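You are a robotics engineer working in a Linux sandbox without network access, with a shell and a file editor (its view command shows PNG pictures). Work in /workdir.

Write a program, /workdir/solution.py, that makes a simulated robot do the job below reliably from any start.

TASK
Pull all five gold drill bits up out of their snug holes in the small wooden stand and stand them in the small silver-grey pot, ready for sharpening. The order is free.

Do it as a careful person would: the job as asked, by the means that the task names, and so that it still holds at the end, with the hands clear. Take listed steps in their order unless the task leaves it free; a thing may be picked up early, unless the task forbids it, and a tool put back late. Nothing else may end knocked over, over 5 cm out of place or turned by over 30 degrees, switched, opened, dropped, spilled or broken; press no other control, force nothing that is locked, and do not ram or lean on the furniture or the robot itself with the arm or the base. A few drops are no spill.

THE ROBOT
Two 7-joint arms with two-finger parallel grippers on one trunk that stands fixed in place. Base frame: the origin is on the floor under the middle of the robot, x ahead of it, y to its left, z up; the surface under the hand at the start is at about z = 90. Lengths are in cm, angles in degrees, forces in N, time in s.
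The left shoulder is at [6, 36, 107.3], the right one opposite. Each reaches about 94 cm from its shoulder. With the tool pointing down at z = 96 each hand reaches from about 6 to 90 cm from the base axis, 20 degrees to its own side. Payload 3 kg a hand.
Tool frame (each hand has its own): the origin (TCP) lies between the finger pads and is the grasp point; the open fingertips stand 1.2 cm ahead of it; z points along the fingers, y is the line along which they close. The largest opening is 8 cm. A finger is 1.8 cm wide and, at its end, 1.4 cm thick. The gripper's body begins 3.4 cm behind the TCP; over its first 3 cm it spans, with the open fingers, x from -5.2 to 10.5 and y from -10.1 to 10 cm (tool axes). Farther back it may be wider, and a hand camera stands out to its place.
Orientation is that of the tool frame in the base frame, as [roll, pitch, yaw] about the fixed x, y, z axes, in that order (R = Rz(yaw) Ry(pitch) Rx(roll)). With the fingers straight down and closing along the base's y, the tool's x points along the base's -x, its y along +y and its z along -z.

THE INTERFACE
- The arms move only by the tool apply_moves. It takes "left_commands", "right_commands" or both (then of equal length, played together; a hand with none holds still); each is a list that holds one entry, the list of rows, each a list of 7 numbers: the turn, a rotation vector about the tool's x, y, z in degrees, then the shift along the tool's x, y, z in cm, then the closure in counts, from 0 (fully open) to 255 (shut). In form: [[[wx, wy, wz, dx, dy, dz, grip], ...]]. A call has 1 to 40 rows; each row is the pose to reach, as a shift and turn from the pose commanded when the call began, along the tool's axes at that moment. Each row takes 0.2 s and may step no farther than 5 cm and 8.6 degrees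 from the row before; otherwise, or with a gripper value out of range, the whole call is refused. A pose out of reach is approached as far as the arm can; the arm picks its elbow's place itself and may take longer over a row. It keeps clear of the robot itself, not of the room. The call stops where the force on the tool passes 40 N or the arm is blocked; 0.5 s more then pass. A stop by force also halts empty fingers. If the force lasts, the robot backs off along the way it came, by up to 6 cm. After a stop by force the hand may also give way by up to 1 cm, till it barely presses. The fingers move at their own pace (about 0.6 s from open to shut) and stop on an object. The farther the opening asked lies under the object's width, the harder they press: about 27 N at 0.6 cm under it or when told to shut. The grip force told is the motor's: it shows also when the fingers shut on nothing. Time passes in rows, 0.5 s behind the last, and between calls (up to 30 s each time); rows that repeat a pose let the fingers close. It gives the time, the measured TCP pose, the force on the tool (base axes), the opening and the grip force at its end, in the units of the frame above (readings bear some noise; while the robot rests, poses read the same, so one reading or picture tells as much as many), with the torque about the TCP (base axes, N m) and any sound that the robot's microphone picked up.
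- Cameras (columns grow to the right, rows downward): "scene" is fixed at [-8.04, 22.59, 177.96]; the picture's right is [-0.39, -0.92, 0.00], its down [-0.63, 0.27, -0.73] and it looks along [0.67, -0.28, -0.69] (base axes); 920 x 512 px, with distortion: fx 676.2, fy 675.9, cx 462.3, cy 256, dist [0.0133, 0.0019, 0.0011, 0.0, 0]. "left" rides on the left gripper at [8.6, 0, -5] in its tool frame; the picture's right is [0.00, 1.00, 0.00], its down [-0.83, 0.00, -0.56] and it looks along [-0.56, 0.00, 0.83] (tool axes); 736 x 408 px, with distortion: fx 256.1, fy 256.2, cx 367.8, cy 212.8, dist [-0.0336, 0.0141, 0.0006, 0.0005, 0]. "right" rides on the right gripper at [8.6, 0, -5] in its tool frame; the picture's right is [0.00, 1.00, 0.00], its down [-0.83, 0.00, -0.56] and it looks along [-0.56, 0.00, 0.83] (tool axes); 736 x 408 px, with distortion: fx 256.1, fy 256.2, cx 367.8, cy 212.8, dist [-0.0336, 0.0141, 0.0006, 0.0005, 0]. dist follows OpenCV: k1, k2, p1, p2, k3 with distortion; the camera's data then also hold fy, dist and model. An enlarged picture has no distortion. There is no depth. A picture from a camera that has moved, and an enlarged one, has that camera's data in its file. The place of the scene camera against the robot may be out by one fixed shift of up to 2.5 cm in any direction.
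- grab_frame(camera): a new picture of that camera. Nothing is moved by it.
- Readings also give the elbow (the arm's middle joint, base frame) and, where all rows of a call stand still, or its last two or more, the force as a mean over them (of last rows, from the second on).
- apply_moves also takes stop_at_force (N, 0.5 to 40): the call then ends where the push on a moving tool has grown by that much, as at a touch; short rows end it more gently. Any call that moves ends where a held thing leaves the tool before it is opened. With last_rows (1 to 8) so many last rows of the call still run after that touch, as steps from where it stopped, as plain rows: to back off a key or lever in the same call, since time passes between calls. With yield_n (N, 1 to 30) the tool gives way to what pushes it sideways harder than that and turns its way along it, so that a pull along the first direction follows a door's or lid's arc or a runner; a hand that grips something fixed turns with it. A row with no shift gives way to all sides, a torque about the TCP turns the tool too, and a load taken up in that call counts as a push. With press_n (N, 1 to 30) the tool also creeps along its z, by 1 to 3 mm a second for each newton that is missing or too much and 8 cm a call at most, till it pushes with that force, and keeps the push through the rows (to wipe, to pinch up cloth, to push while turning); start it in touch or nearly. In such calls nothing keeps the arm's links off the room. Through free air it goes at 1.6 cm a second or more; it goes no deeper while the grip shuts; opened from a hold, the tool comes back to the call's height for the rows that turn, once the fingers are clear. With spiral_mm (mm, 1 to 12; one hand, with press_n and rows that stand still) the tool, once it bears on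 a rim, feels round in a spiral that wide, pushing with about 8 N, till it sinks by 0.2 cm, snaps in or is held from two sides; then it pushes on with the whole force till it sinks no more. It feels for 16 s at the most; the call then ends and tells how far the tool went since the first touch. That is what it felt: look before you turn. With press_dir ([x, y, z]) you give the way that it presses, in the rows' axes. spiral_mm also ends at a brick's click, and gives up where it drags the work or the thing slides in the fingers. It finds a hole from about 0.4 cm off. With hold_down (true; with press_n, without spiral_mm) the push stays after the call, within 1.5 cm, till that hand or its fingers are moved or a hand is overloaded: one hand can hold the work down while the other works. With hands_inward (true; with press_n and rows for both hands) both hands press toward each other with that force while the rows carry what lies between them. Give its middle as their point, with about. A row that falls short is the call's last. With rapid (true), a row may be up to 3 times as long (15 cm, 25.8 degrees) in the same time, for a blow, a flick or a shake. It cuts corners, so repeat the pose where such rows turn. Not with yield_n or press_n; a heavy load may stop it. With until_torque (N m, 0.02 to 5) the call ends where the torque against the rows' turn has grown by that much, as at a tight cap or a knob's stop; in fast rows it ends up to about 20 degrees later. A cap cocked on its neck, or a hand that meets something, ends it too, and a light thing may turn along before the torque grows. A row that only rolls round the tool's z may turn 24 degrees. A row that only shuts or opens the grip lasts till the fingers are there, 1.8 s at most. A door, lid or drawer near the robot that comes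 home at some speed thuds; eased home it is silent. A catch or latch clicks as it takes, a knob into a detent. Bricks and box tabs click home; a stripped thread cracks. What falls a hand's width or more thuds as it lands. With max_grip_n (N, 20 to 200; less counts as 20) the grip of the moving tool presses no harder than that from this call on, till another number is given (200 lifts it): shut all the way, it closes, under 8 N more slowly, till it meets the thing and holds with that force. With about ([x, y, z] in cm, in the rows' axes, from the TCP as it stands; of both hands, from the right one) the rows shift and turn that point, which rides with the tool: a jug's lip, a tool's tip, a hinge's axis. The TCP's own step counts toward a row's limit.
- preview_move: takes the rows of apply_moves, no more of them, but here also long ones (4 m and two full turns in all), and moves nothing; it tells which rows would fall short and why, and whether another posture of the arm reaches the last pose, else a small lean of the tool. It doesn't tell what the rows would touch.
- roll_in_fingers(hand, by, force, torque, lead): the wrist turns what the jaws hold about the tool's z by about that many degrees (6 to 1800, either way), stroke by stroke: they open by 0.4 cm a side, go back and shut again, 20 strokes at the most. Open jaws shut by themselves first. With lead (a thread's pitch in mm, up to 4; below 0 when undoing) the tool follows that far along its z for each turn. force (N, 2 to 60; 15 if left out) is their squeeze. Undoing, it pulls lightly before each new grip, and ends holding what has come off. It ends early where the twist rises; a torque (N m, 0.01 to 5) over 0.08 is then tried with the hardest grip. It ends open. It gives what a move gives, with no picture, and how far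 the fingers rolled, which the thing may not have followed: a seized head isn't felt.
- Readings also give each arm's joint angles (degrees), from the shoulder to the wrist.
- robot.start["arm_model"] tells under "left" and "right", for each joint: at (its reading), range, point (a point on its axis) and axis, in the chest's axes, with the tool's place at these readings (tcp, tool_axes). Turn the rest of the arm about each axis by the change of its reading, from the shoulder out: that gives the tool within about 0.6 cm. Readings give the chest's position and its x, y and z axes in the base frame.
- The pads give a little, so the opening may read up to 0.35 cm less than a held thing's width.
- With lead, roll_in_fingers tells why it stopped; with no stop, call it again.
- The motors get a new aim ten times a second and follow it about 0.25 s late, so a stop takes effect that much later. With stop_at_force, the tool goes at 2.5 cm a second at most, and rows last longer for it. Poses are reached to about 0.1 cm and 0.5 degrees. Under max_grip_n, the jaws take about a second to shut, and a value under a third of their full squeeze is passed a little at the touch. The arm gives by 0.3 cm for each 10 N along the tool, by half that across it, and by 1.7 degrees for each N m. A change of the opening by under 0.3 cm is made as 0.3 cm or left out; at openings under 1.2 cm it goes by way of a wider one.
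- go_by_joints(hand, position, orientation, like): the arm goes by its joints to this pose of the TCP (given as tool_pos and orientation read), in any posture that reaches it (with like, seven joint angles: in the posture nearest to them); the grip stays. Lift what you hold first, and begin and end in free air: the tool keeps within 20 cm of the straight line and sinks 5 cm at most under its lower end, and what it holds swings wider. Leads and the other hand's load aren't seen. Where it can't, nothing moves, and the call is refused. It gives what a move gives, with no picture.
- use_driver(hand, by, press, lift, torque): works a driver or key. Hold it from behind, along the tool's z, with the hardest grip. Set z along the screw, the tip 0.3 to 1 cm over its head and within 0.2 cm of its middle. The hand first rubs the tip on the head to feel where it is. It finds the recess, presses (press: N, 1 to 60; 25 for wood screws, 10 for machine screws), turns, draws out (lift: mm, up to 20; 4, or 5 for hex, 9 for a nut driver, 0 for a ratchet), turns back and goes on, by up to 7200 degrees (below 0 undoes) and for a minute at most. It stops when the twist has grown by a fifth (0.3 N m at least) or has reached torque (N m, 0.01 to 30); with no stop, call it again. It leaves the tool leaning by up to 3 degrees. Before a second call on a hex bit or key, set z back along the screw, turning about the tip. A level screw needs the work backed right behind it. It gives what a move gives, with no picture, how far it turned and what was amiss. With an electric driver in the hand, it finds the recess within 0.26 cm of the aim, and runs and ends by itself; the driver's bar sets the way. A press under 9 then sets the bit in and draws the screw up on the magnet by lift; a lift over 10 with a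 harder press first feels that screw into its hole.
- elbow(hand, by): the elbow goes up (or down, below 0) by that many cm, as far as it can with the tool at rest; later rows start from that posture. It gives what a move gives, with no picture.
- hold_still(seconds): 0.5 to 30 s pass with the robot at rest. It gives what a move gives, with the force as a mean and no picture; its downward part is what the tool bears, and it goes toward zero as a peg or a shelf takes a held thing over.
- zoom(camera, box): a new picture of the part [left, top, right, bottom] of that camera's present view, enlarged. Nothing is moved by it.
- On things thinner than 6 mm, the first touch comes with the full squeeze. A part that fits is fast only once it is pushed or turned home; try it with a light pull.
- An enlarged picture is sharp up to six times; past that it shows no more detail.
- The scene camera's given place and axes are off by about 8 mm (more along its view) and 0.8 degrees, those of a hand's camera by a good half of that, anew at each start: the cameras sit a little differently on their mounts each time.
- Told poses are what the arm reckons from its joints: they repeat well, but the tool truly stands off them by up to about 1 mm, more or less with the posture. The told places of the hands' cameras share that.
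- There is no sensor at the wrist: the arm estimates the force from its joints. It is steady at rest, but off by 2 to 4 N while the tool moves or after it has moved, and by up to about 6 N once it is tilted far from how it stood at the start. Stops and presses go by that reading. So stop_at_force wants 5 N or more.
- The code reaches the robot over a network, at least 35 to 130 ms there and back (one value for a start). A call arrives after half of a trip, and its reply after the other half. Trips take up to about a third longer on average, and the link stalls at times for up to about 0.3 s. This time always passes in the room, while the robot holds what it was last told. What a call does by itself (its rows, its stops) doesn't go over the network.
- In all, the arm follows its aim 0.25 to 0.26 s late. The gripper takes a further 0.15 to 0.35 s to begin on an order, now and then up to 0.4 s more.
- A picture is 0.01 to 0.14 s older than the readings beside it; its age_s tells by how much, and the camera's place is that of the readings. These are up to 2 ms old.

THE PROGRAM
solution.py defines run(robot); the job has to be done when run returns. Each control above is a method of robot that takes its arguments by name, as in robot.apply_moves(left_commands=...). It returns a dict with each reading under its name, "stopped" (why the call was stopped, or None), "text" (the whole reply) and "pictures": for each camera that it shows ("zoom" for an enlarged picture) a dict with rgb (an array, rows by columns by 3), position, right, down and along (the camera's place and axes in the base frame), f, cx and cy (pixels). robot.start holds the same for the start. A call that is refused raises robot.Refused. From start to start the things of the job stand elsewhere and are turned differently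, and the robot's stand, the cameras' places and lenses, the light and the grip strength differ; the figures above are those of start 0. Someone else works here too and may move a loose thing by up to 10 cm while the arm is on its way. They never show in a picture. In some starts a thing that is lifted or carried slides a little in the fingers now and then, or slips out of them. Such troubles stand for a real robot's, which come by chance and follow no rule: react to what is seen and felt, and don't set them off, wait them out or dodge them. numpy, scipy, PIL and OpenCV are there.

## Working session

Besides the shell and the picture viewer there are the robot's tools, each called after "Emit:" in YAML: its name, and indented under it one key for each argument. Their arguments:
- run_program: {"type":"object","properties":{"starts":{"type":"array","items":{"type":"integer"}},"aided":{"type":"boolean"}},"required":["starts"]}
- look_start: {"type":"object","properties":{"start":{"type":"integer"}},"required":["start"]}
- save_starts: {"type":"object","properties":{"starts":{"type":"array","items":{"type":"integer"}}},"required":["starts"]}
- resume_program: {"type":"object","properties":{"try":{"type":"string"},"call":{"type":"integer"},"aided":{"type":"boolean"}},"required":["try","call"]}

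Start 0 reads:
time: 0.0
left_tool_pos: [45.93, 41.45, 130.29]
left_orientation: [-180.0, 0.0, -180.0]
left_force: [0.0, 0.0, 0.0]
left_moment: [0.0, 0.0, 0.0]
left_width: 8.0
left_grasp_force: 0.1
left_joint angles: [-2.7, -25.4, -3.7, 110.3, -1.6, 95.0, -6.2]
left_elbow: [-0.09, 36.19, 139.4]
right_tool_pos: [65.66, -62.55, 117.6]
right_orientation: [180.0, 0.0, 180.0]
right_force: [0.0, 0.0, 0.0]
right_moment: [0.0, 0.0, 0.0]
right_width: 8.0
right_grasp_force: 0.1
right_joint angles: [-26.5, 17.5, 3.0, 79.7, -0.9, 82.8, -23.5]
right_elbow: [21.7, -43.39, 135.0]
chest position: [0.01, -0.0, 107.29]
chest axes: [[1.0, 0.0, 0.0], [0.0, 1.0, 0.0], [0.0, 0.0, 1.0]]
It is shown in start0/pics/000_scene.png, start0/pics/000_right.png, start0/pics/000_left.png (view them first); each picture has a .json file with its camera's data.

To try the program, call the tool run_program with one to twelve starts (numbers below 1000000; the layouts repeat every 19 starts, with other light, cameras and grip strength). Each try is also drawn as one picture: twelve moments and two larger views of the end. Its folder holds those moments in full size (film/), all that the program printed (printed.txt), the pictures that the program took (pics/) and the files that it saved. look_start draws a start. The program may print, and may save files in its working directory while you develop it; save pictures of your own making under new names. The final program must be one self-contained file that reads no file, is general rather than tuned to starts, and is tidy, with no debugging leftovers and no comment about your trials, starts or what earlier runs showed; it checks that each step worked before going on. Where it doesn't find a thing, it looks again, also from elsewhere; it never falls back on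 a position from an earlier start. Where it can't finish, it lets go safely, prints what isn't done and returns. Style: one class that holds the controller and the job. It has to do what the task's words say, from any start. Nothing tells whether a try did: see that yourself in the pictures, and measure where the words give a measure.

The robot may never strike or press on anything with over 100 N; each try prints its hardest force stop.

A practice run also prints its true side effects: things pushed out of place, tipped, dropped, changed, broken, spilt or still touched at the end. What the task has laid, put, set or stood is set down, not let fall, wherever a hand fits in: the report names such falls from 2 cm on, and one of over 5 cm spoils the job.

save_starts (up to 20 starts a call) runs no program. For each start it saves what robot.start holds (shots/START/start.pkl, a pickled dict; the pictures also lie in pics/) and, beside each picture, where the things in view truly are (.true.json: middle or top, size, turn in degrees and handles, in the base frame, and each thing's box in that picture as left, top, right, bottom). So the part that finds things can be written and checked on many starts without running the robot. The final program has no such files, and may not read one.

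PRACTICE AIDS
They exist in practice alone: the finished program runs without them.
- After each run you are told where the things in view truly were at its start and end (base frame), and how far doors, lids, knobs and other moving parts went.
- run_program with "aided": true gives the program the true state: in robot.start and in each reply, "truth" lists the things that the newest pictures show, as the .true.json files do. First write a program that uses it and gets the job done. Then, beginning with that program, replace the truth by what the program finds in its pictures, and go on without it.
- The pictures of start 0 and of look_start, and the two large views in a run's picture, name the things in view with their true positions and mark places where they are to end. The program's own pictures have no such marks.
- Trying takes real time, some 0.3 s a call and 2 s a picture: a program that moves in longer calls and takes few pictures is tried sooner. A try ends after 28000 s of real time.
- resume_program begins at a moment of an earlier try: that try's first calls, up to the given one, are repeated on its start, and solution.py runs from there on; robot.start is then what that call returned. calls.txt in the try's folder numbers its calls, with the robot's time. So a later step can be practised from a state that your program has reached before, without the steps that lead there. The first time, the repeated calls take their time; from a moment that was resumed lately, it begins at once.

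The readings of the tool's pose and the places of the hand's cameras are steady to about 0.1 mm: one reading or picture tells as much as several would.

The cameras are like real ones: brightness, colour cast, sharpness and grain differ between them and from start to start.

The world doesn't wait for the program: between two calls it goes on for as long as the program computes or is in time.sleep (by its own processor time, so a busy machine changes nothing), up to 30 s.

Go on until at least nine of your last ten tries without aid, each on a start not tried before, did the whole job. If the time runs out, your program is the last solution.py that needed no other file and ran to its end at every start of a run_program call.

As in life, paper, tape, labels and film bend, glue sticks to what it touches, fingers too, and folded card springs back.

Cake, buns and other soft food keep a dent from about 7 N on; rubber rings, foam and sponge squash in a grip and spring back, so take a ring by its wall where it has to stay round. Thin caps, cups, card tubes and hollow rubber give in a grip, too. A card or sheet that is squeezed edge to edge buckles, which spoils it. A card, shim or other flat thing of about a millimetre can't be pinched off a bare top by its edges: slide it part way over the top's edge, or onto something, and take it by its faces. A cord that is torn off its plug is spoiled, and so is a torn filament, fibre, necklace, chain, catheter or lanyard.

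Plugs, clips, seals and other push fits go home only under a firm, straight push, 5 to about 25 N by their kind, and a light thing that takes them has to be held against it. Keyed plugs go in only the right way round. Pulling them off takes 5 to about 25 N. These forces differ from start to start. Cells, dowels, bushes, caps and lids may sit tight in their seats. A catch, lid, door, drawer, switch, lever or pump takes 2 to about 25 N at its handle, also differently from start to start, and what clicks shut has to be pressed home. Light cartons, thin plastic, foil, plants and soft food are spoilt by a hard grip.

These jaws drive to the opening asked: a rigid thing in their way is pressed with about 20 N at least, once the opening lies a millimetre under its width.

```bash
cd /workdir; ls -laR . | head -50; cat start0/pics/*.json; nproc; free -g; python3 -c "import cv2, scipy, numpy; print(cv2.__version__, scipy.__version__, numpy.__version__)"
```

```text
.:
total 16
drwxr-xr-x  4 agent agent 4096 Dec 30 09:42 .
drwxr-xr-x 22 root  root  4096 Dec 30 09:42 ..
drwxr-xr-x  2 agent agent 4096 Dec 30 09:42 pics
drwxr-xr-x  3 agent agent 4096 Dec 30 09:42 start0

./pics:
total 8
drwxr-xr-x 2 agent agent 4096 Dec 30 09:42 .
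drwxr-xr-x 4 agent agent 4096 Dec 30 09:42 ..

./start0:
total 12
drwxr-xr-x 3 agent agent 4096 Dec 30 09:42 .
drwxr-xr-x 4 agent agent 4096 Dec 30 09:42 ..
drwxr-xr-x 2 agent agent 4096 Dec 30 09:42 pics

./start0/pics:
total 1432
drwxr-xr-x 2 agent agent   4096 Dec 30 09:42 .
drwxr-xr-x 3 agent agent   4096 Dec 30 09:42 ..
-rw-r--r-- 1 agent agent    270 Jan  1  1970 000_left.json
-rw-r--r-- 1 agent agent 410940 Jan  1  1970 000_left.png
-rw-r--r-- 1 agent agent    272 Jan  1  1970 000_right.json
-rw-r--r-- 1 agent agent 327908 Jan  1  1970 000_right.png
-rw-r--r-- 1 agent agent    271 Jan  1  1970 000_scene.json
-rw-r--r-- 1 agent agent 698125 Jan  1  1970 000_scene.png
{"position": [37.28, 41.47, 135.33], "right": [0.0002, 1.0, -0.0], "down": [0.8279, -0.0002, 0.5608], "along": [0.5608, -0.0001, -0.8279], "f": 256.1, "cx": 367.8, "cy": 212.8, "fy": 256.2, "dist": [-0.0336, 0.0141, 0.0006, 0.0005, 0], "model": "radial", "age_s": 0.025}{"position": [57.07, -62.59, 122.71], "right": [-0.0005, 1.0, 0.0001], "down": [0.8282, 0.0003, 0.5605], "along": [0.5605, 0.0004, -0.8282], "f": 256.1, "cx": 367.8, "cy": 212.8, "fy": 256.2, "dist": [-0.0336, 0.0141, 0.0006, 0.0005, 0], "model": "radial", "age_s": 0.025}{"position": [-8.04, 22.59, 177.96], "right": [-0.3864, -0.9223, 0.0], "down": [-0.6338, 0.2655, -0.7265], "along": [0.6701, -0.2807, -0.6872], "f": 676.2, "cx": 462.3, "cy": 256.0, "fy": 675.9, "dist": [0.0133, 0.0019, 0.0011, 0.0, 0], "model": "radial", "age_s": 0.061}2
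               total        used        free      shared  buff/cache   available
Mem:               3           0           3           0           0           3
Swap:              0           0           0
4.12.0 1.16.1 2.3.5
```

View /workdir/start0/pics/000_scene.png

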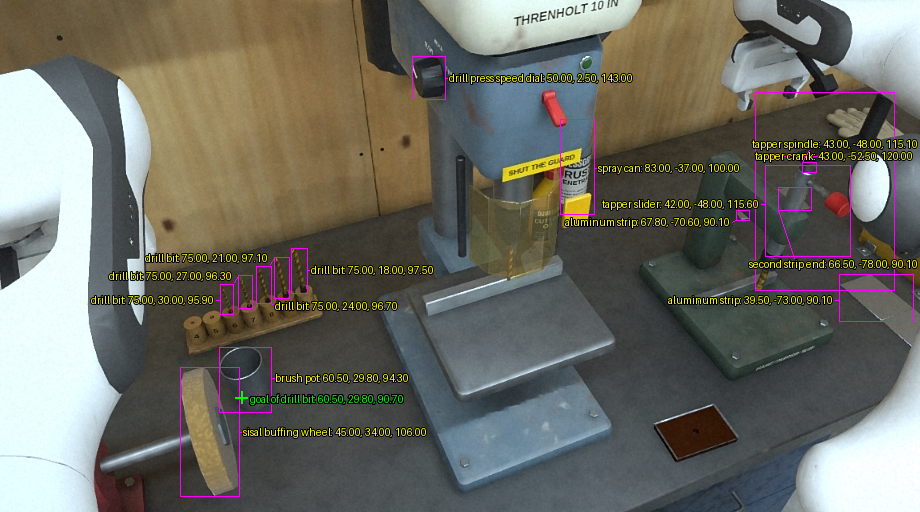

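View /workdir/start0/pics/000_right.png

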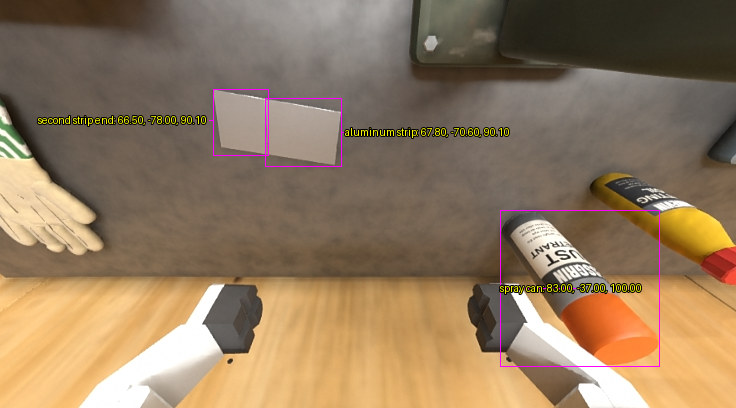

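View /workdir/start0/pics/000_left.png

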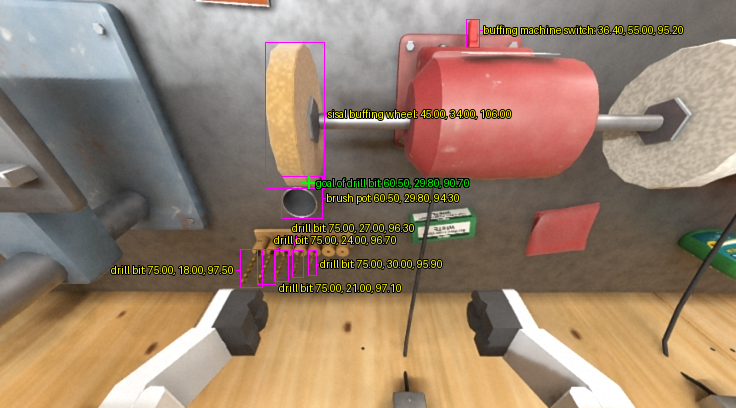

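Emit:
save_starts:
  starts: [0,1,2,3,4,5,6,7,8,9,10,11,12,13,14,15,16,17,18]

```text
shots/0: start.pkl, pics/000_scene.true.json, pics/000_right.true.json, pics/000_left.true.json
shots/1: start.pkl, pics/000_scene.true.json, pics/000_right.true.json, pics/000_left.true.json
shots/2: start.pkl, pics/000_scene.true.json, pics/000_right.true.json, pics/000_left.true.json
shots/3: start.pkl, pics/000_scene.true.json, pics/000_right.true.json, pics/000_left.true.json
shots/4: start.pkl, pics/000_scene.true.json, pics/000_right.true.json, pics/000_left.true.json
shots/5: start.pkl, pics/000_scene.true.json, pics/000_right.true.json, pics/000_left.true.json
shots/6: start.pkl, pics/000_scene.true.json, pics/000_right.true.json, pics/000_left.true.json
shots/7: start.pkl, pics/000_scene.true.json, pics/000_right.true.json, pics/000_left.true.json
shots/8: start.pkl, pics/000_scene.true.json, pics/000_right.true.json, pics/000_left.true.json
shots/9: start.pkl, pics/000_scene.true.json, pics/000_right.true.json, pics/000_left.true.json
shots/10: start.pkl, pics/000_scene.true.json, pics/000_right.true.json, pics/000_left.true.json
shots/11: start.pkl, pics/000_scene.true.json, pics/000_right.true.json, pics/000_left.true.json
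shots/12: start.pkl, pics/000_scene.true.json, pics/000_right.true.json, pics/000_left.true.json
shots/13: start.pkl, pics/000_scene.true.json, pics/000_right.true.json, pics/000_left.true.json
shots/14: start.pkl, pics/000_scene.true.json, pics/000_right.true.json, pics/000_left.true.json
shots/15: start.pkl, pics/000_scene.true.json, pics/000_right.true.json, pics/000_left.true.json
shots/16: start.pkl, pics/000_scene.true.json, pics/000_right.true.json, pics/000_left.true.json
shots/17: start.pkl, pics/000_scene.true.json, pics/000_right.true.json, pics/000_left.true.json
shots/18: start.pkl, pics/000_scene.true.json, pics/000_right.true.json, pics/000_left.true.json
```

```bash
cd /workdir; ls -R shots/0; cat shots/0/pics/000_scene.true.json; echo; python3 -c "
import pickle
s=pickle.load(open('shots/0/start.pkl','rb'))
for k,v in s.items():
    if k=='pictures':
        for c,p in v.items(): print(c,{a:(b if a!='rgb' else b.shape) for a,b in p.items()})
    else: print(k,repr(v))
"
```

```text
shots/0:
pics
start.pkl

shots/0/pics:
000_left.json
000_left.png
000_left.true.json
000_right.json
000_right.png
000_right.true.json
000_scene.json
000_scene.png
000_scene.true.json
{"time_s": 0.0, "things": [{"name": "drill bit", "centre": [75.0, 18.0, 97.5], "size": [1.0, 1.0, 13.5], "yaw": -90.0, "tilt": 0, "foot_top_z": [90.8, 104.3], "box": [291, 248, 307, 293]}, {"name": "brush pot", "centre": [60.5, 29.8, 94.3], "size": [6.0, 5.8, 8.5], "yaw": 162.0, "tilt": 0, "foot_top_z": [90.0, 98.5], "box": [219, 347, 271, 412]}, {"name": "drill bit", "centre": [75.0, 21.0, 97.1], "size": [0.9, 0.9, 12.7], "yaw": -90.0, "tilt": 0, "foot_top_z": [90.8, 103.5], "box": [274, 257, 289, 298]}, {"name": "drill bit", "centre": [75.0, 24.0, 96.7], "size": [0.8, 0.8, 11.9], "yaw": -90.0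, "tilt": 0, "foot_top_z": [90.8, 102.7], "box": [256, 266, 271, 303]}, {"name": "drill bit", "centre": [75.0, 27.0, 96.3], "size": [0.7, 0.7, 11.1], "yaw": -90.0, "tilt": 0, "foot_top_z": [90.8, 101.9], "box": [238, 275, 252, 308]}, {"name": "drill bit", "centre": [75.0, 30.0, 95.9], "size": [0.6, 0.6, 10.3], "yaw": -90.0, "tilt": 0, "foot_top_z": [90.8, 101.1], "box": [220, 284, 233, 314]}, {"name": "tapper crank", "centre": [43.0, -52.5, 120.0], "handles": [[43.0, -57.0, 128.4]], "moves": "turns", "axis": [0.0, 0.0, -1.0], "pivot": [43.0, -48.0, 120.0], "now": 0.0, "shut_open": [0.0, 360.0], "box": [755, 92, 894, 290]}, {"name": "sisal buffing wheel", "centre": [45.0, 34.0, 106.0], "moves": "turns", "axis": [0.0, -1.0, 0.0], "pivot": [45.0, 34.0, 106.0], "now": 0.0, "shut_open": [0.0, 360.0], "box": [180, 367, 239, 496]}, {"name": "tapper spindle", "centre": [43.0, -48.0, 115.1], "moves": "slides", "axis": [0.0, 0.0, -1.0], "now": 0.0, "shut_open": [0.0, 1.2], "box": [802, 162, 816, 172]}, {"name": "tapper slider", "centre": [42.0, -48.0, 115.6], "handles": [[36.8, -48.0, 120.5]], "moves": "slides", "axis": [0.0, 0.0, -1.0], "now": 0.04, "shut_open": [0.0, 4.1], "box": [765, 165, 850, 256]}, {"name": "aluminum strip", "centre": [67.8, -70.6, 90.1], "size": [7.0, 9.0, 0.3], "yaw": -10.0, "tilt": 0, "foot_top_z": [90.0, 90.3], "box": [736, 210, 749, 220]}, {"name": "second strip end", "centre": [66.5, -78.0, 90.1], "moves": "turns", "axis": [-0.98, 0.17, 0.0], "pivot": [67.0, -75.0, 90.3], "now": 0.0, "shut_open": [0.0, 130.0], "box": [778, 187, 811, 210]}, {"name": "spray can", "centre": [83.0, -37.0, 100.0], "size": [6.2, 6.2, 20.0], "yaw": -90.0, "tilt": 0, "foot_top_z": [90.0, 110.0], "box": [560, 119, 594, 214]}, {"name": "buffing machine switch", "centre": [36.4,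 55.0, 95.2], "handles": [[35.6, 55.0, 94.9]], "moves": "turns", "axis": [0.0, 1.0, 0.0], "pivot": [38.0, 55.0, 96.0], "now": -0.0, "shut_open": [0.0, 50.0]}, {"name": "aluminum strip", "centre": [39.5, -73.0, 90.1], "size": [7.0, 9.0, 0.3], "yaw": -90.0, "tilt": 0, "foot_top_z": [90.0, 90.3], "box": [839, 274, 913, 321]}, {"name": "drill press speed dial", "centre": [50.0, 2.5, 143.0], "handles": [[50.0, 2.7, 143.0]], "moves": "turns", "axis": [0.0, -1.0, 0.0], "pivot": [50.0, 1.2, 143.0], "now": 0.0, "shut_open": [0.0, 120.0], "box": [412, 56, 445, 99]}]}
stopped None
text 'time: 0.0\nleft_tool_pos: [45.93, 41.45, 130.29]\nleft_orientation: [-180.0, 0.0, -180.0]\nleft_force: [0.0, 0.0, 0.0]\nleft_moment: [0.0, 0.0, 0.0]\nleft_width: 8.0\nleft_grasp_force: 0.1\nleft_joint angles: [-2.7, -25.4, -3.7, 110.3, -1.6, 95.0, -6.2]\nleft_elbow: [-0.09, 36.19, 139.4]\nright_tool_pos: [65.66, -62.55, 117.6]\nright_orientation: [180.0, 0.0, 180.0]\nright_force: [0.0, 0.0, 0.0]\nright_moment: [0.0, 0.0, 0.0]\nright_width: 8.0\nright_grasp_force: 0.1\nright_joint angles: [-26.5, 17.5, 3.0, 79.7, -0.9, 82.8, -23.5]\nright_elbow: [21.7, -43.39, 135.0]\nchest position: [0.01, -0.0, 107.29]\nchest axes: [[1.0, 0.0, 0.0], [0.0, 1.0, 0.0], [0.0, 0.0, 1.0]]'
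time 0.0
left_tool_pos [45.93, 41.45, 130.29]
left_orientation [-180.0, 0.0, -180.0]
left_force [0.0, 0.0, 0.0]
left_moment [0.0, 0.0, 0.0]
left_width 8.0
left_grasp_force 0.1
left_joint angles [-2.7, -25.4, -3.7, 110.3, -1.6, 95.0, -6.2]
left_elbow [-0.09, 36.19, 139.4]
right_tool_pos [65.66, -62.55, 117.6]
right_orientation [180.0, 0.0, 180.0]
right_force [0.0, 0.0, 0.0]
right_moment [0.0, 0.0, 0.0]
right_width 8.0
right_grasp_force 0.1
right_joint angles [-26.5, 17.5, 3.0, 79.7, -0.9, 82.8, -23.5]
right_elbow [21.7, -43.39, 135.0]
chest position [0.01, -0.0, 107.29]
chest axes [[1.0, 0.0, 0.0], [0.0, 1.0, 0.0], [0.0, 0.0, 1.0]]
scene {'position': array([ -8.04,  22.59, 177.96]), 'right': array([-0.3864, -0.9223,  0.    ]), 'down': array([-0.6338,  0.2655, -0.7265]), 'along': array([ 0.6701, -0.2807, -0.6872]), 'f': 676.2, 'cx': 462.3, 'cy': 256.0, 'fy': 675.9, 'dist': array([0.0133, 0.0019, 0.0011, 0.    , 0.    ]), 'model': 'radial', 'age_s': 0.061, 'rgb': (512, 920, 3)}
right {'position': array([ 57.07, -62.59, 122.71]), 'right': array([-5.e-04,  1.e+00,  1.e-04]), 'down': array([8.282e-01, 3.000e-04, 5.605e-01]), 'along': array([ 5.605e-01,  4.000e-04, -8.282e-01]), 'f': 256.1, 'cx': 367.8, 'cy': 212.8, 'fy': 256.2, 'dist': array([-0.0336,  0.0141,  0.0006,  0.0005,  0.    ]), 'model': 'radial', 'age_s': 0.025, 'rgb': (408, 736, 3)}
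left {'position': array([ 37.28,  41.47, 135.33]), 'right': array([ 2.e-04,  1.e+00, -0.e+00]), 'down': array([ 8.279e-01, -2.000e-04,  5.608e-01]), 'along': array([ 5.608e-01, -1.000e-04, -8.279e-01]), 'f': 256.1, 'cx': 367.8, 'cy': 212.8, 'fy': 256.2, 'dist': array([-0.0336,  0.0141,  0.0006,  0.0005,  0.    ]), 'model': 'radial', 'age_s': 0.025, 'rgb': (408, 736, 3)}
arm_model {'left': {'at': [-2.66, -25.38, -3.71, 110.25, -1.58, 95.03, -6.17], 'range': [[-164.0, 164.0], [-99.0, 99.0], [-164.0, 164.0], [6.0, 174.0], [-164.0, 164.0], [-33.0, 179.0], [-209.0, 119.0]], 'point': [[6.0, 36.0, 0.0], [6.0, 36.0, 0.0], [-7.53, 35.37, 28.55], [-0.12, 36.25, 32.08], [37.16, 40.5, 43.69], [37.16, 40.5, 43.69], [45.91, 41.44, 33.0]], 'axis': [[0.0, 0.0, -1.0], [-0.0464, 0.9989, 0.0], [0.4281, 0.0199, -0.9035], [-0.1047, 0.9941, -0.0277], [-0.9903, -0.1068, -0.0885], [-0.1072, 0.9942, -0.0003], [-0.0008, 0.0002, 1.0]], 'slides': [False, False, False, False, False, False, False], 'tcp': [45.92, 41.44, 23.0], 'tool_axes': [[-1.0, 0.0003, -0.0008], [0.0003, 1.0, -0.0002], [0.0008, -0.0002, -1.0]]}, 'right': {'at': [-26.45, 17.53, 3.01, 79.7, -0.91, 82.78, -23.46], 'range': [[-164.0, 164.0], [-99.0, 99.0], [-164.0, 164.0], [6.0, 174.0], [-164.0, 164.0], [-33.0, 179.0], [-209.0, 119.0]], 'point': [[6.0, -36.0, 0.0], [6.0, -36.0, 0.0], [14.52, -40.24, 30.13], [21.75, -43.35, 27.65], [57.59, -59.05, 31.02], [57.59, -59.05, 31.02], [65.66, -62.56, 20.32]], 'axis': [[0.0, 0.0, 1.0], [0.4454, 0.8953, 0.0], [0.2696, -0.1341, 0.9536], [0.4, 0.9164, 0.0158], [0.9101, -0.3951, -0.1255], [0.3982, 0.9173, 0.0], [0.0002, 0.0, -1.0]], 'slides': [False, False, False, False, False, False, False], 'tcp': [65.67, -62.56, 10.32], 'tool_axes': [[-1.0, 0.0, -0.0002], [0.0, 1.0, 0.0], [0.0002, 0.0, -1.0]]}}
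```

```bash
cd /workdir; cat > summ.py <<'E'
import pickle,json,sys
for i in range(19):
    s=pickle.load(open(f'shots/{i}/start.pkl','rb'))
    th={}
    for c in ('scene','left','right'):
        for t in json.load(open(f'shots/{i}/pics/000_{c}.true.json'))['things']:
            th[(t['name'],tuple(t['centre']))]=t
    print('==',i,'L',s['left_tool_pos'],s['left_orientation'],'R',s['right_tool_pos'],s['right_orientation'],'cam',s['pictures']['scene']['position'],'chest',s['chest position'])
    for k,t in sorted(th.items()):
        if 'drill bit' in k[0] or 'pot' in k[0] or 'sisal' in k[0]: print('   ',k,t.get('size'),t.get('yaw'),t.get('tilt'),t.get('foot_top_z'))
    print('    others:',sorted(set(k[0] for k in th)))
E
python3 summ.py
python3 -c "
from PIL import Image
for c,n in (('scene',4),('left',4)):
  for g in range(0,19,6):
    ims=[Image.open(f'shots/{i}/pics/000_{c}.png') for i in range(g,min(19,g+6))]
    w,h=ims[0].size
    M=Image.new('RGB',(w*2,h*3))
    for k,im in enumerate(ims): M.paste(im,((k%2)*w,(k//2)*h))
    M.save(f'/tmp/m_{c}_{g}.png')
"
```

```text
== 0 L [45.93, 41.45, 130.29] [-180.0, 0.0, -180.0] R [65.66, -62.55, 117.6] [180.0, 0.0, 180.0] cam [ -8.04  22.59 177.96] chest [0.01, -0.0, 107.29]
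    ('brush pot', (60.5, 29.8, 94.3)) [6.0, 5.8, 8.5] 162.0 0 [90.0, 98.5]
    ('drill bit', (75.0, 18.0, 97.5)) [1.0, 1.0, 13.5] -90.0 0 [90.8, 104.3]
    ('drill bit', (75.0, 21.0, 97.1)) [0.9, 0.9, 12.7] -90.0 0 [90.8, 103.5]
    ('drill bit', (75.0, 24.0, 96.7)) [0.8, 0.8, 11.9] -90.0 0 [90.8, 102.7]
    ('drill bit', (75.0, 27.0, 96.3)) [0.7, 0.7, 11.1] -90.0 0 [90.8, 101.9]
    ('drill bit', (75.0, 30.0, 95.9)) [0.6, 0.6, 10.3] -90.0 0 [90.8, 101.1]
    ('sisal buffing wheel', (45.0, 34.0, 106.0)) None None None None
    others: ['aluminum strip', 'brush pot', 'buffing machine switch', 'drill bit', 'drill press speed dial', 'second strip end', 'sisal buffing wheel', 'spray can', 'tapper crank', 'tapper slider', 'tapper spindle']
== 1 L [46.13, 31.73, 120.57] [180.0, 0.0, 180.0] R [33.15, -50.53, 117.61] [180.0, 0.0, 180.0] cam [-13.77  27.07 155.04] chest [-0.01, -0.0, 107.32]
    ('brush pot', (65.8, 20.9, 94.3)) [6.0, 5.8, 8.5] -148.0 0 [90.0, 98.5]
    ('drill bit', (75.0, 13.0, 97.5)) [1.0, 1.0, 13.5] -90.0 0 [90.8, 104.3]
    ('drill bit', (75.0, 16.0, 97.1)) [0.9, 0.9, 12.7] -90.0 0 [90.8, 103.5]
    ('drill bit', (75.0, 19.0, 96.7)) [0.8, 0.8, 11.9] -90.0 0 [90.8, 102.7]
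    ('drill bit', (75.0, 22.0, 96.3)) [0.7, 0.7, 11.1] -90.0 0 [90.8, 101.9]
    ('drill bit', (75.0, 25.0, 95.9)) [0.6, 0.6, 10.3] -90.0 0 [90.8, 101.1]
    ('sisal buffing wheel', (45.0, 29.0, 106.0)) None None None None
    others: ['aluminum strip', 'brush pot', 'buffing machine switch', 'chuck guard', 'drill bit', 'drill press chuck', 'drilled steel plate', 'sisal buffing wheel', 'strip end', 'tapper crank', 'tapper slider', 'tapper spindle']
== 2 L [35.22, 47.47, 126.87] [180.0, 0.0, 180.0] R [33.0, 6.62, 123.86] [180.0, -0.1, 179.9] cam [ 58.07  87.5  170.24] chest [0.01, -0.0, 107.3]
    ('brush pot', (64.9, 56.1, 94.3)) [6.0, 5.8, 8.5] -154.0 0 [90.0, 98.5]
    ('drill bit', (80.0, 43.0, 97.5)) [1.0, 1.0, 13.5] -90.0 0 [90.8, 104.3]
    ('drill bit', (80.0, 46.0, 97.1)) [0.9, 0.9, 12.7] -90.0 0 [90.8, 103.5]
    ('drill bit', (80.0, 49.0, 96.7)) [0.8, 0.8, 11.9] -90.0 0 [90.8, 102.7]
    ('drill bit', (80.0, 52.0, 96.3)) [0.7, 0.7, 11.1] -90.0 0 [90.8, 101.9]
    ('drill bit', (80.0, 55.0, 95.9)) [0.6, 0.6, 10.3] -90.0 0 [90.8, 101.1]
    ('sisal buffing wheel', (50.0, 59.0, 106.0)) None None None None
    others: ['brush pot', 'chuck guard', 'door knob', 'drill bit', 'drill press chuck', 'drill press quill', 'drill press speed dial', 'drilled steel plate', 'plain steel plate', 'sisal buffing wheel', 'tapper slider', 'tapper spindle']
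== 3 L [42.6, 35.09, 123.24] [180.0, 0.0, -180.0] R [33.49, -2.21, 120.13] [179.9, 0.1, -179.9] cam [ 48.48  68.34 179.76] chest [-0.01, -0.02, 107.3]
    ('brush pot', (31.8, 16.2, 94.3)) [6.0, 5.8, 8.5] 2.0 0 [90.0, 98.5]
    ('drill bit', (80.0, 23.0, 97.5)) [1.0, 1.0, 13.5] -90.0 0 [90.8, 104.3]
    ('drill bit', (80.0, 26.0, 97.1)) [0.9, 0.9, 12.7] -90.0 0 [90.8, 103.5]
    ('drill bit', (80.0, 29.0, 96.7)) [0.8, 0.8, 11.9] -90.0 0 [90.8, 102.7]
    ('drill bit', (80.0, 32.0, 96.3)) [0.7, 0.7, 11.1] -90.0 0 [90.8, 101.9]
    ('drill bit', (80.0, 35.0, 95.9)) [0.6, 0.6, 10.3] -90.0 0 [90.8, 101.1]
    ('sisal buffing wheel', (50.0, 39.0, 106.0)) None None None None
    others: ['brush pot', 'buffing machine switch', 'chuck guard', 'door knob', 'drill bit', 'drill press chuck', 'drill press quill', 'drilled steel plate', 'plain steel plate', 'sisal buffing wheel', 'tapper slider']
== 4 L [55.97, -2.45, 123.67] [180.0, 0.0, 180.0] R [36.1, -39.07, 126.92] [180.0, 0.0, -180.0] cam [-19.86 -48.75 155.84] chest [0.0, -0.03, 107.32]
    ('brush pot', (29.8, -60.7, 94.3)) [6.0, 5.8, 8.5] 55.0 0 [90.0, 98.5]
    ('drill bit', (51.6, -82.7, 97.5)) [1.0, 1.0, 13.5] -135.0 0 [90.8, 104.3]
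    ('drill bit', (53.7, -80.6, 97.1)) [0.9, 0.9, 12.7] -135.0 0 [90.8, 103.5]
    ('drill bit', (55.9, -78.5, 96.7)) [0.8, 0.8, 11.9] -135.0 0 [90.8, 102.7]
    ('drill bit', (58.0, -76.4, 96.3)) [0.7, 0.7, 11.1] -135.0 0 [90.8, 101.9]
    ('drill bit', (60.1, -74.2, 95.9)) [0.6, 0.6, 10.3] -135.0 0 [90.8, 101.1]
    ('sisal buffing wheel', (41.7, -50.2, 106.0)) None None None None
    others: ['brush pot', 'buffing machine switch', 'chuck guard', 'cotton buffing wheel', 'door knob', 'drill bit', 'drill press chuck', 'hex bar', 'plain steel plate', 'sisal buffing wheel', 'wire wheel']
== 5 L [43.07, 51.71, 129.91] [-180.0, 0.0, -180.0] R [48.28, 4.7, 127.16] [180.0, 0.0, -180.0] cam [ 17.79  88.82 173.77] chest [-0.02, 0.02, 107.29]
    ('brush pot', (56.7, 57.8, 94.3)) [6.0, 5.8, 8.5] 95.0 0 [90.0, 98.5]
    ('drill bit', (53.0, 81.3, 95.9)) [0.6, 0.6, 10.3] -45.0 0 [90.8, 101.1]
    ('drill bit', (55.2, 79.2, 96.3)) [0.7, 0.7, 11.1] -45.0 0 [90.8, 101.9]
    ('drill bit', (57.3, 77.1, 96.7)) [0.8, 0.8, 11.9] -45.0 0 [90.8, 102.7]
    ('drill bit', (59.4, 75.0, 97.1)) [0.9, 0.9, 12.7] -45.0 0 [90.8, 103.5]
    ('drill bit', (61.5, 72.8, 97.5)) [1.0, 1.0, 13.5] -45.0 0 [90.8, 104.3]
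    ('sisal buffing wheel', (29.0, 62.9, 106.0)) None None None None
    others: ['brush pot', 'chuck guard', 'drill bit', 'drill press chuck', 'drilled steel plate', 'plain steel plate', 'sisal buffing wheel', 'tapper crank', 'tapper slider']
== 6 L [64.48, 14.92, 120.79] [180.0, 0.0, 180.0] R [44.27, -26.32, 130.16] [180.0, -0.1, -180.0] cam [ 41.31  46.25 158.88] chest [0.0, -0.02, 107.3]
    ('brush pot', (62.1, -12.0, 94.3)) [6.0, 5.8, 8.5] -162.0 0 [90.0, 98.5]
    ('drill bit', (75.0, -22.0, 97.5)) [1.0, 1.0, 13.5] -90.0 0 [90.8, 104.3]
    ('drill bit', (75.0, -19.0, 97.1)) [0.9, 0.9, 12.7] -90.0 0 [90.8, 103.5]
    ('drill bit', (75.0, -16.0, 96.7)) [0.8, 0.8, 11.9] -90.0 0 [90.8, 102.7]
    ('drill bit', (75.0, -13.0, 96.3)) [0.7, 0.7, 11.1] -90.0 0 [90.8, 101.9]
    ('drill bit', (75.0, -10.0, 95.9)) [0.6, 0.6, 10.3] -90.0 0 [90.8, 101.1]
    ('sisal buffing wheel', (45.0, -6.0, 106.0)) None None None None
    others: ['brush pot', 'buffing machine switch', 'chuck guard', 'compound box', 'drill bit', 'drill press chuck', 'drill press quill', 'plain steel plate', 'shop rag', 'sisal buffing wheel']
== 7 L [48.63, 28.25, 122.75] [-180.0, -0.1, 180.0] R [51.98, -64.54, 120.29] [-180.0, 0.0, 180.0] cam [ 18.37 -73.96 177.07] chest [-0.01, -0.0, 107.3]
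    ('brush pot', (46.8, 13.7, 94.3)) [6.0, 5.8, 8.5] 53.0 0 [90.0, 98.5]
    ('drill bit', (75.0, 8.0, 97.5)) [1.0, 1.0, 13.5] -90.0 0 [90.8, 104.3]
    ('drill bit', (75.0, 11.0, 97.1)) [0.9, 0.9, 12.7] -90.0 0 [90.8, 103.5]
    ('drill bit', (75.0, 14.0, 96.7)) [0.8, 0.8, 11.9] -90.0 0 [90.8, 102.7]
    ('drill bit', (75.0, 17.0, 96.3)) [0.7, 0.7, 11.1] -90.0 0 [90.8, 101.9]
    ('drill bit', (75.0, 20.0, 95.9)) [0.6, 0.6, 10.3] -90.0 0 [90.8, 101.1]
    ('sisal buffing wheel', (45.0, 24.0, 106.0)) None None None None
    others: ['aluminum strip', 'brush pot', 'buffing machine switch', 'compound box', 'cotton buffing wheel', 'drill bit', 'second strip end', 'sisal buffing wheel', 'spray can', 'tapper crank', 'tapper slider', 'tapper spindle']
== 8 L [45.91, 34.03, 124.5] [-179.9, 0.0, -179.9] R [69.44, -36.04, 116.64] [-180.0, 0.0, 180.0] cam [ 69.65  51.55 176.34] chest [0.0, -0.01, 107.3]
    ('brush pot', (47.3, 20.5, 94.3)) [6.0, 5.8, 8.5] -78.0 0 [90.0, 98.5]
    ('drill bit', (75.0, 18.0, 97.5)) [1.0, 1.0, 13.5] -90.0 0 [90.8, 104.3]
    ('drill bit', (75.0, 21.0, 97.1)) [0.9, 0.9, 12.7] -90.0 0 [90.8, 103.5]
    ('drill bit', (75.0, 24.0, 96.7)) [0.8, 0.8, 11.9] -90.0 0 [90.8, 102.7]
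    ('drill bit', (75.0, 27.0, 96.3)) [0.7, 0.7, 11.1] -90.0 0 [90.8, 101.9]
    ('drill bit', (75.0, 30.0, 95.9)) [0.6, 0.6, 10.3] -90.0 0 [90.8, 101.1]
    ('sisal buffing wheel', (45.0, 34.0, 106.0)) None None None None
    others: ['aluminum strip', 'brush pot', 'buffing machine switch', 'chuck guard', 'door knob', 'drill bit', 'drill press chuck', 'oil bottle', 'plain steel plate', 'sisal buffing wheel', 'spray can']
== 9 L [41.8, 36.59, 126.0] [-180.0, 0.0, -180.0] R [33.28, -4.41, 127.13] [180.0, 0.0, 180.0] cam [ 18.04  79.06 151.37] chest [0.01, 0.0, 107.29]
    ('brush pot', (42.8, 22.3, 94.3)) [6.0, 5.8, 8.5] 82.0 0 [90.0, 98.5]
    ('drill bit', (80.0, 23.0, 97.5)) [1.0, 1.0, 13.5] -90.0 0 [90.8, 104.3]
    ('drill bit', (80.0, 26.0, 97.1)) [0.9, 0.9, 12.7] -90.0 0 [90.8, 103.5]
    ('drill bit', (80.0, 29.0, 96.7)) [0.8, 0.8, 11.9] -90.0 0 [90.8, 102.7]
    ('drill bit', (80.0, 32.0, 96.3)) [0.7, 0.7, 11.1] -90.0 0 [90.8, 101.9]
    ('drill bit', (80.0, 35.0, 95.9)) [0.6, 0.6, 10.3] -90.0 0 [90.8, 101.1]
    ('sisal buffing wheel', (50.0, 39.0, 106.0)) None None None None
    others: ['brush pot', 'buffing machine switch', 'chuck guard', 'door knob', 'drill bit', 'drill press chuck', 'drill press quill', 'drilled steel plate', 'plain steel plate', 'sisal buffing wheel', 'tapper slider', 'tapper spindle']
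== 10 L [38.46, 51.86, 129.69] [180.0, 0.0, -180.0] R [53.25, 5.95, 121.0] [180.0, 0.0, 180.0] cam [ -9.78  60.91 160.35] chest [0.0, -0.01, 107.3]
    ('brush pot', (52.3, 25.7, 94.3)) [6.0, 5.8, 8.5] 132.0 0 [90.0, 98.5]
    ('drill bit', (67.2, 74.2, 95.9)) [0.6, 0.6, 10.3] -45.0 0 [90.8, 101.1]
    ('drill bit', (69.3, 72.1, 96.3)) [0.7, 0.7, 11.1] -45.0 0 [90.8, 101.9]
    ('drill bit', (71.4, 70.0, 96.7)) [0.8, 0.8, 11.9] -45.0 0 [90.8, 102.7]
    ('drill bit', (73.5, 67.9, 97.1)) [0.9, 0.9, 12.7] -45.0 0 [90.8, 103.5]
    ('drill bit', (75.7, 65.8, 97.5)) [1.0, 1.0, 13.5] -45.0 0 [90.8, 104.3]
    ('sisal buffing wheel', (43.1, 55.9, 106.0)) None None None None
    others: ['brush pot', 'chuck guard', 'door knob', 'drill bit', 'drill press chuck', 'drill press quill', 'drilled steel plate', 'plain steel plate', 'sisal buffing wheel']
== 11 L [44.19, 33.0, 124.58] [-180.0, 0.0, 179.9] R [69.45, -35.99, 116.64] [-180.0, 0.0, 180.0] cam [ 26.24  66.22 172.84] chest [-0.02, 0.0, 107.31]
    ('brush pot', (27.8, 13.5, 94.3)) [6.0, 5.8, 8.5] -89.0 0 [90.0, 98.5]
    ('drill bit', (75.0, 18.0, 97.5)) [1.0, 1.0, 13.5] -90.0 0 [90.8, 104.3]
    ('drill bit', (75.0, 21.0, 97.1)) [0.9, 0.9, 12.7] -90.0 0 [90.8, 103.5]
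    ('drill bit', (75.0, 24.0, 96.7)) [0.8, 0.8, 11.9] -90.0 0 [90.8, 102.7]
    ('drill bit', (75.0, 27.0, 96.3)) [0.7, 0.7, 11.1] -90.0 0 [90.8, 101.9]
    ('drill bit', (75.0, 30.0, 95.9)) [0.6, 0.6, 10.3] -90.0 0 [90.8, 101.1]
    ('sisal buffing wheel', (45.0, 34.0, 106.0)) None None None None
    others: ['aluminum strip', 'brush pot', 'buffing machine switch', 'door knob', 'drill bit', 'oil bottle', 'plain steel plate', 'sisal buffing wheel', 'spray can']
== 12 L [48.27, -5.06, 123.51] [180.0, 0.0, 180.0] R [6.88, -77.97, 127.53] [-180.0, 0.0, -179.9] cam [ 90.43 -87.68 176.98] chest [-0.0, -0.0, 107.3]
    ('brush pot', (21.6, -80.5, 94.3)) [6.0, 5.8, 8.5] -165.0 0 [90.0, 98.5]
    ('drill bit', (-2.0, -105.0, 97.5)) [1.0, 1.0, 13.5] -180.0 0 [90.8, 104.3]
    ('drill bit', (1.0, -105.0, 97.1)) [0.9, 0.9, 12.7] -180.0 0 [90.8, 103.5]
    ('drill bit', (4.0, -105.0, 96.7)) [0.8, 0.8, 11.9] -180.0 0 [90.8, 102.7]
    ('drill bit', (7.0, -105.0, 96.3)) [0.7, 0.7, 11.1] -180.0 0 [90.8, 101.9]
    ('drill bit', (10.0, -105.0, 95.9)) [0.6, 0.6, 10.3] -180.0 0 [90.8, 101.1]
    ('sisal buffing wheel', (14.0, -75.0, 106.0)) None None None None
    others: ['brush pot', 'buffing machine switch', 'door knob', 'drill bit', 'drill press speed dial', 'plain steel plate', 'sisal buffing wheel']
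== 13 L [35.61, 38.89, 124.8] [180.0, 0.0, 180.0] R [48.55, 0.31, 124.7] [179.9, 0.0, 179.9] cam [  8.91  68.59 167.88] chest [0.01, 0.02, 107.31]
    ('brush pot', (42.4, 43.8, 94.3)) [6.0, 5.8, 8.5] -82.0 0 [90.0, 98.5]
    ('drill bit', (67.2, 67.2, 95.9)) [0.6, 0.6, 10.3] -45.0 0 [90.8, 101.1]
    ('drill bit', (69.3, 65.1, 96.3)) [0.7, 0.7, 11.1] -45.0 0 [90.8, 101.9]
    ('drill bit', (71.4, 62.9, 96.7)) [0.8, 0.8, 11.9] -45.0 0 [90.8, 102.7]
    ('drill bit', (73.5, 60.8, 97.1)) [0.9, 0.9, 12.7] -45.0 0 [90.8, 103.5]
    ('drill bit', (75.7, 58.7, 97.5)) [1.0, 1.0, 13.5] -45.0 0 [90.8, 104.3]
    ('sisal buffing wheel', (43.1, 48.8, 106.0)) None None None None
    others: ['brush pot', 'chuck guard', 'door knob', 'drill bit', 'drill press chuck', 'drilled steel plate', 'plain steel plate', 'sisal buffing wheel']
== 14 L [51.7, 12.9, 126.58] [-180.0, 0.0, 180.0] R [39.16, -28.7, 120.88] [-179.9, 0.0, 179.9] cam [ 57.74  42.53 165.19] chest [0.02, -0.01, 107.3]
    ('brush pot', (50.8, 1.6, 94.3)) [6.0, 5.8, 8.5] -51.0 0 [90.0, 98.5]
    ('drill bit', (75.0, -22.0, 97.5)) [1.0, 1.0, 13.5] -90.0 0 [90.8, 104.3]
    ('drill bit', (75.0, -19.0, 97.1)) [0.9, 0.9, 12.7] -90.0 0 [90.8, 103.5]
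    ('drill bit', (75.0, -16.0, 96.7)) [0.8, 0.8, 11.9] -90.0 0 [90.8, 102.7]
    ('drill bit', (75.0, -13.0, 96.3)) [0.7, 0.7, 11.1] -90.0 0 [90.8, 101.9]
    ('drill bit', (75.0, -10.0, 95.9)) [0.6, 0.6, 10.3] -90.0 0 [90.8, 101.1]
    ('sisal buffing wheel', (45.0, -6.0, 106.0)) None None None None
    others: ['brush pot', 'buffing machine switch', 'chuck guard', 'compound box', 'cotton buffing wheel', 'door knob', 'drill bit', 'drill press chuck', 'plain steel plate', 'sisal buffing wheel']
== 15 L [32.13, 36.37, 128.67] [180.0, 0.0, -180.0] R [40.29, 7.72, 127.99] [180.0, 0.0, 180.0] cam [-32.87  67.84 160.99] chest [-0.01, -0.01, 107.3]
    ('brush pot', (17.5, 69.4, 94.3)) [6.0, 5.8, 8.5] 105.0 0 [90.0, 98.5]
    ('drill bit', (46.0, 88.4, 95.9)) [0.6, 0.6, 10.3] -45.0 0 [90.8, 101.1]
    ('drill bit', (48.1, 86.3, 96.3)) [0.7, 0.7, 11.1] -45.0 0 [90.8, 101.9]
    ('drill bit', (50.2, 84.1, 96.7)) [0.8, 0.8, 11.9] -45.0 0 [90.8, 102.7]
    ('drill bit', (52.3, 82.0, 97.1)) [0.9, 0.9, 12.7] -45.0 0 [90.8, 103.5]
    ('drill bit', (54.4, 79.9, 97.5)) [1.0, 1.0, 13.5] -45.0 0 [90.8, 104.3]
    ('sisal buffing wheel', (21.9, 70.0, 106.0)) None None None None
    others: ['brush pot', 'chuck guard', 'drill bit', 'drill press chuck', 'drill press quill', 'drilled steel plate', 'plain steel plate', 'sisal buffing wheel', 'tapper crank', 'tapper slider']
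== 16 L [58.47, 34.47, 126.45] [-180.0, 0.0, 180.0] R [31.83, -52.79, 117.55] [180.0, 0.1, -180.0] cam [  4.41  20.08 184.62] chest [-0.01, -0.0, 107.29]
    ('brush pot', (43.9, 3.1, 94.3)) [6.0, 5.8, 8.5] -145.0 0 [90.0, 98.5]
    ('drill bit', (75.0, 8.0, 97.5)) [1.0, 1.0, 13.5] -90.0 0 [90.8, 104.3]
    ('drill bit', (75.0, 11.0, 97.1)) [0.9, 0.9, 12.7] -90.0 0 [90.8, 103.5]
    ('drill bit', (75.0, 14.0, 96.7)) [0.8, 0.8, 11.9] -90.0 0 [90.8, 102.7]
    ('drill bit', (75.0, 17.0, 96.3)) [0.7, 0.7, 11.1] -90.0 0 [90.8, 101.9]
    ('drill bit', (75.0, 20.0, 95.9)) [0.6, 0.6, 10.3] -90.0 0 [90.8, 101.1]
    ('sisal buffing wheel', (45.0, 24.0, 106.0)) None None None None
    others: ['brush pot', 'buffing machine switch', 'chuck guard', 'compound box', 'cotton buffing wheel', 'drill bit', 'drill press chuck', 'drilled steel plate', 'sisal buffing wheel', 'strip end', 'tapper crank', 'tapper slider']
== 17 L [47.68, -8.85, 120.02] [-179.9, 0.0, 179.9] R [37.49, -39.81, 130.08] [180.0, 0.0, -180.0] cam [ -6.28 -54.71 171.98] chest [-0.01, -0.01, 107.3]
    ('brush pot', (42.1, -72.3, 94.3)) [6.0, 5.8, 8.5] -119.0 0 [90.0, 98.5]
    ('drill bit', (58.7, -82.7, 97.5)) [1.0, 1.0, 13.5] -135.0 0 [90.8, 104.3]
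    ('drill bit', (60.8, -80.6, 97.1)) [0.9, 0.9, 12.7] -135.0 0 [90.8, 103.5]
    ('drill bit', (62.9, -78.5, 96.7)) [0.8, 0.8, 11.9] -135.0 0 [90.8, 102.7]
    ('drill bit', (65.1, -76.4, 96.3)) [0.7, 0.7, 11.1] -135.0 0 [90.8, 101.9]
    ('drill bit', (67.2, -74.2, 95.9)) [0.6, 0.6, 10.3] -135.0 0 [90.8, 101.1]
    ('sisal buffing wheel', (48.8, -50.2, 106.0)) None None None None
    others: ['brush pot', 'buffing machine switch', 'chuck guard', 'cotton buffing wheel', 'door knob', 'drill bit', 'drill press chuck', 'drill press speed dial', 'drill press switch', 'hex bar', 'plain steel plate', 'sisal buffing wheel']
== 18 L [43.82, 40.84, 122.5] [-180.0, 0.0, -180.0] R [33.47, -2.81, 123.95] [180.0, 0.0, -180.0] cam [ 61.16  82.82 157.33] chest [0.02, 0.02, 107.3]
    ('brush pot', (60.1, 40.9, 94.3)) [6.0, 5.8, 8.5] 95.0 0 [90.0, 98.5]
    ('drill bit', (80.0, 23.0, 97.5)) [1.0, 1.0, 13.5] -90.0 0 [90.8, 104.3]
    ('drill bit', (80.0, 26.0, 97.1)) [0.9, 0.9, 12.7] -90.0 0 [90.8, 103.5]
    ('drill bit', (80.0, 29.0, 96.7)) [0.8, 0.8, 11.9] -90.0 0 [90.8, 102.7]
    ('drill bit', (80.0, 32.0, 96.3)) [0.7, 0.7, 11.1] -90.0 0 [90.8, 101.9]
    ('drill bit', (80.0, 35.0, 95.9)) [0.6, 0.6, 10.3] -90.0 0 [90.8, 101.1]
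    ('sisal buffing wheel', (50.0, 39.0, 106.0)) None None None None
    others: ['brush pot', 'buffing machine switch', 'chuck guard', 'cotton buffing wheel', 'door knob', 'drill bit', 'drill press chuck', 'drilled steel plate', 'plain steel plate', 'sisal buffing wheel', 'tapper slider']
```

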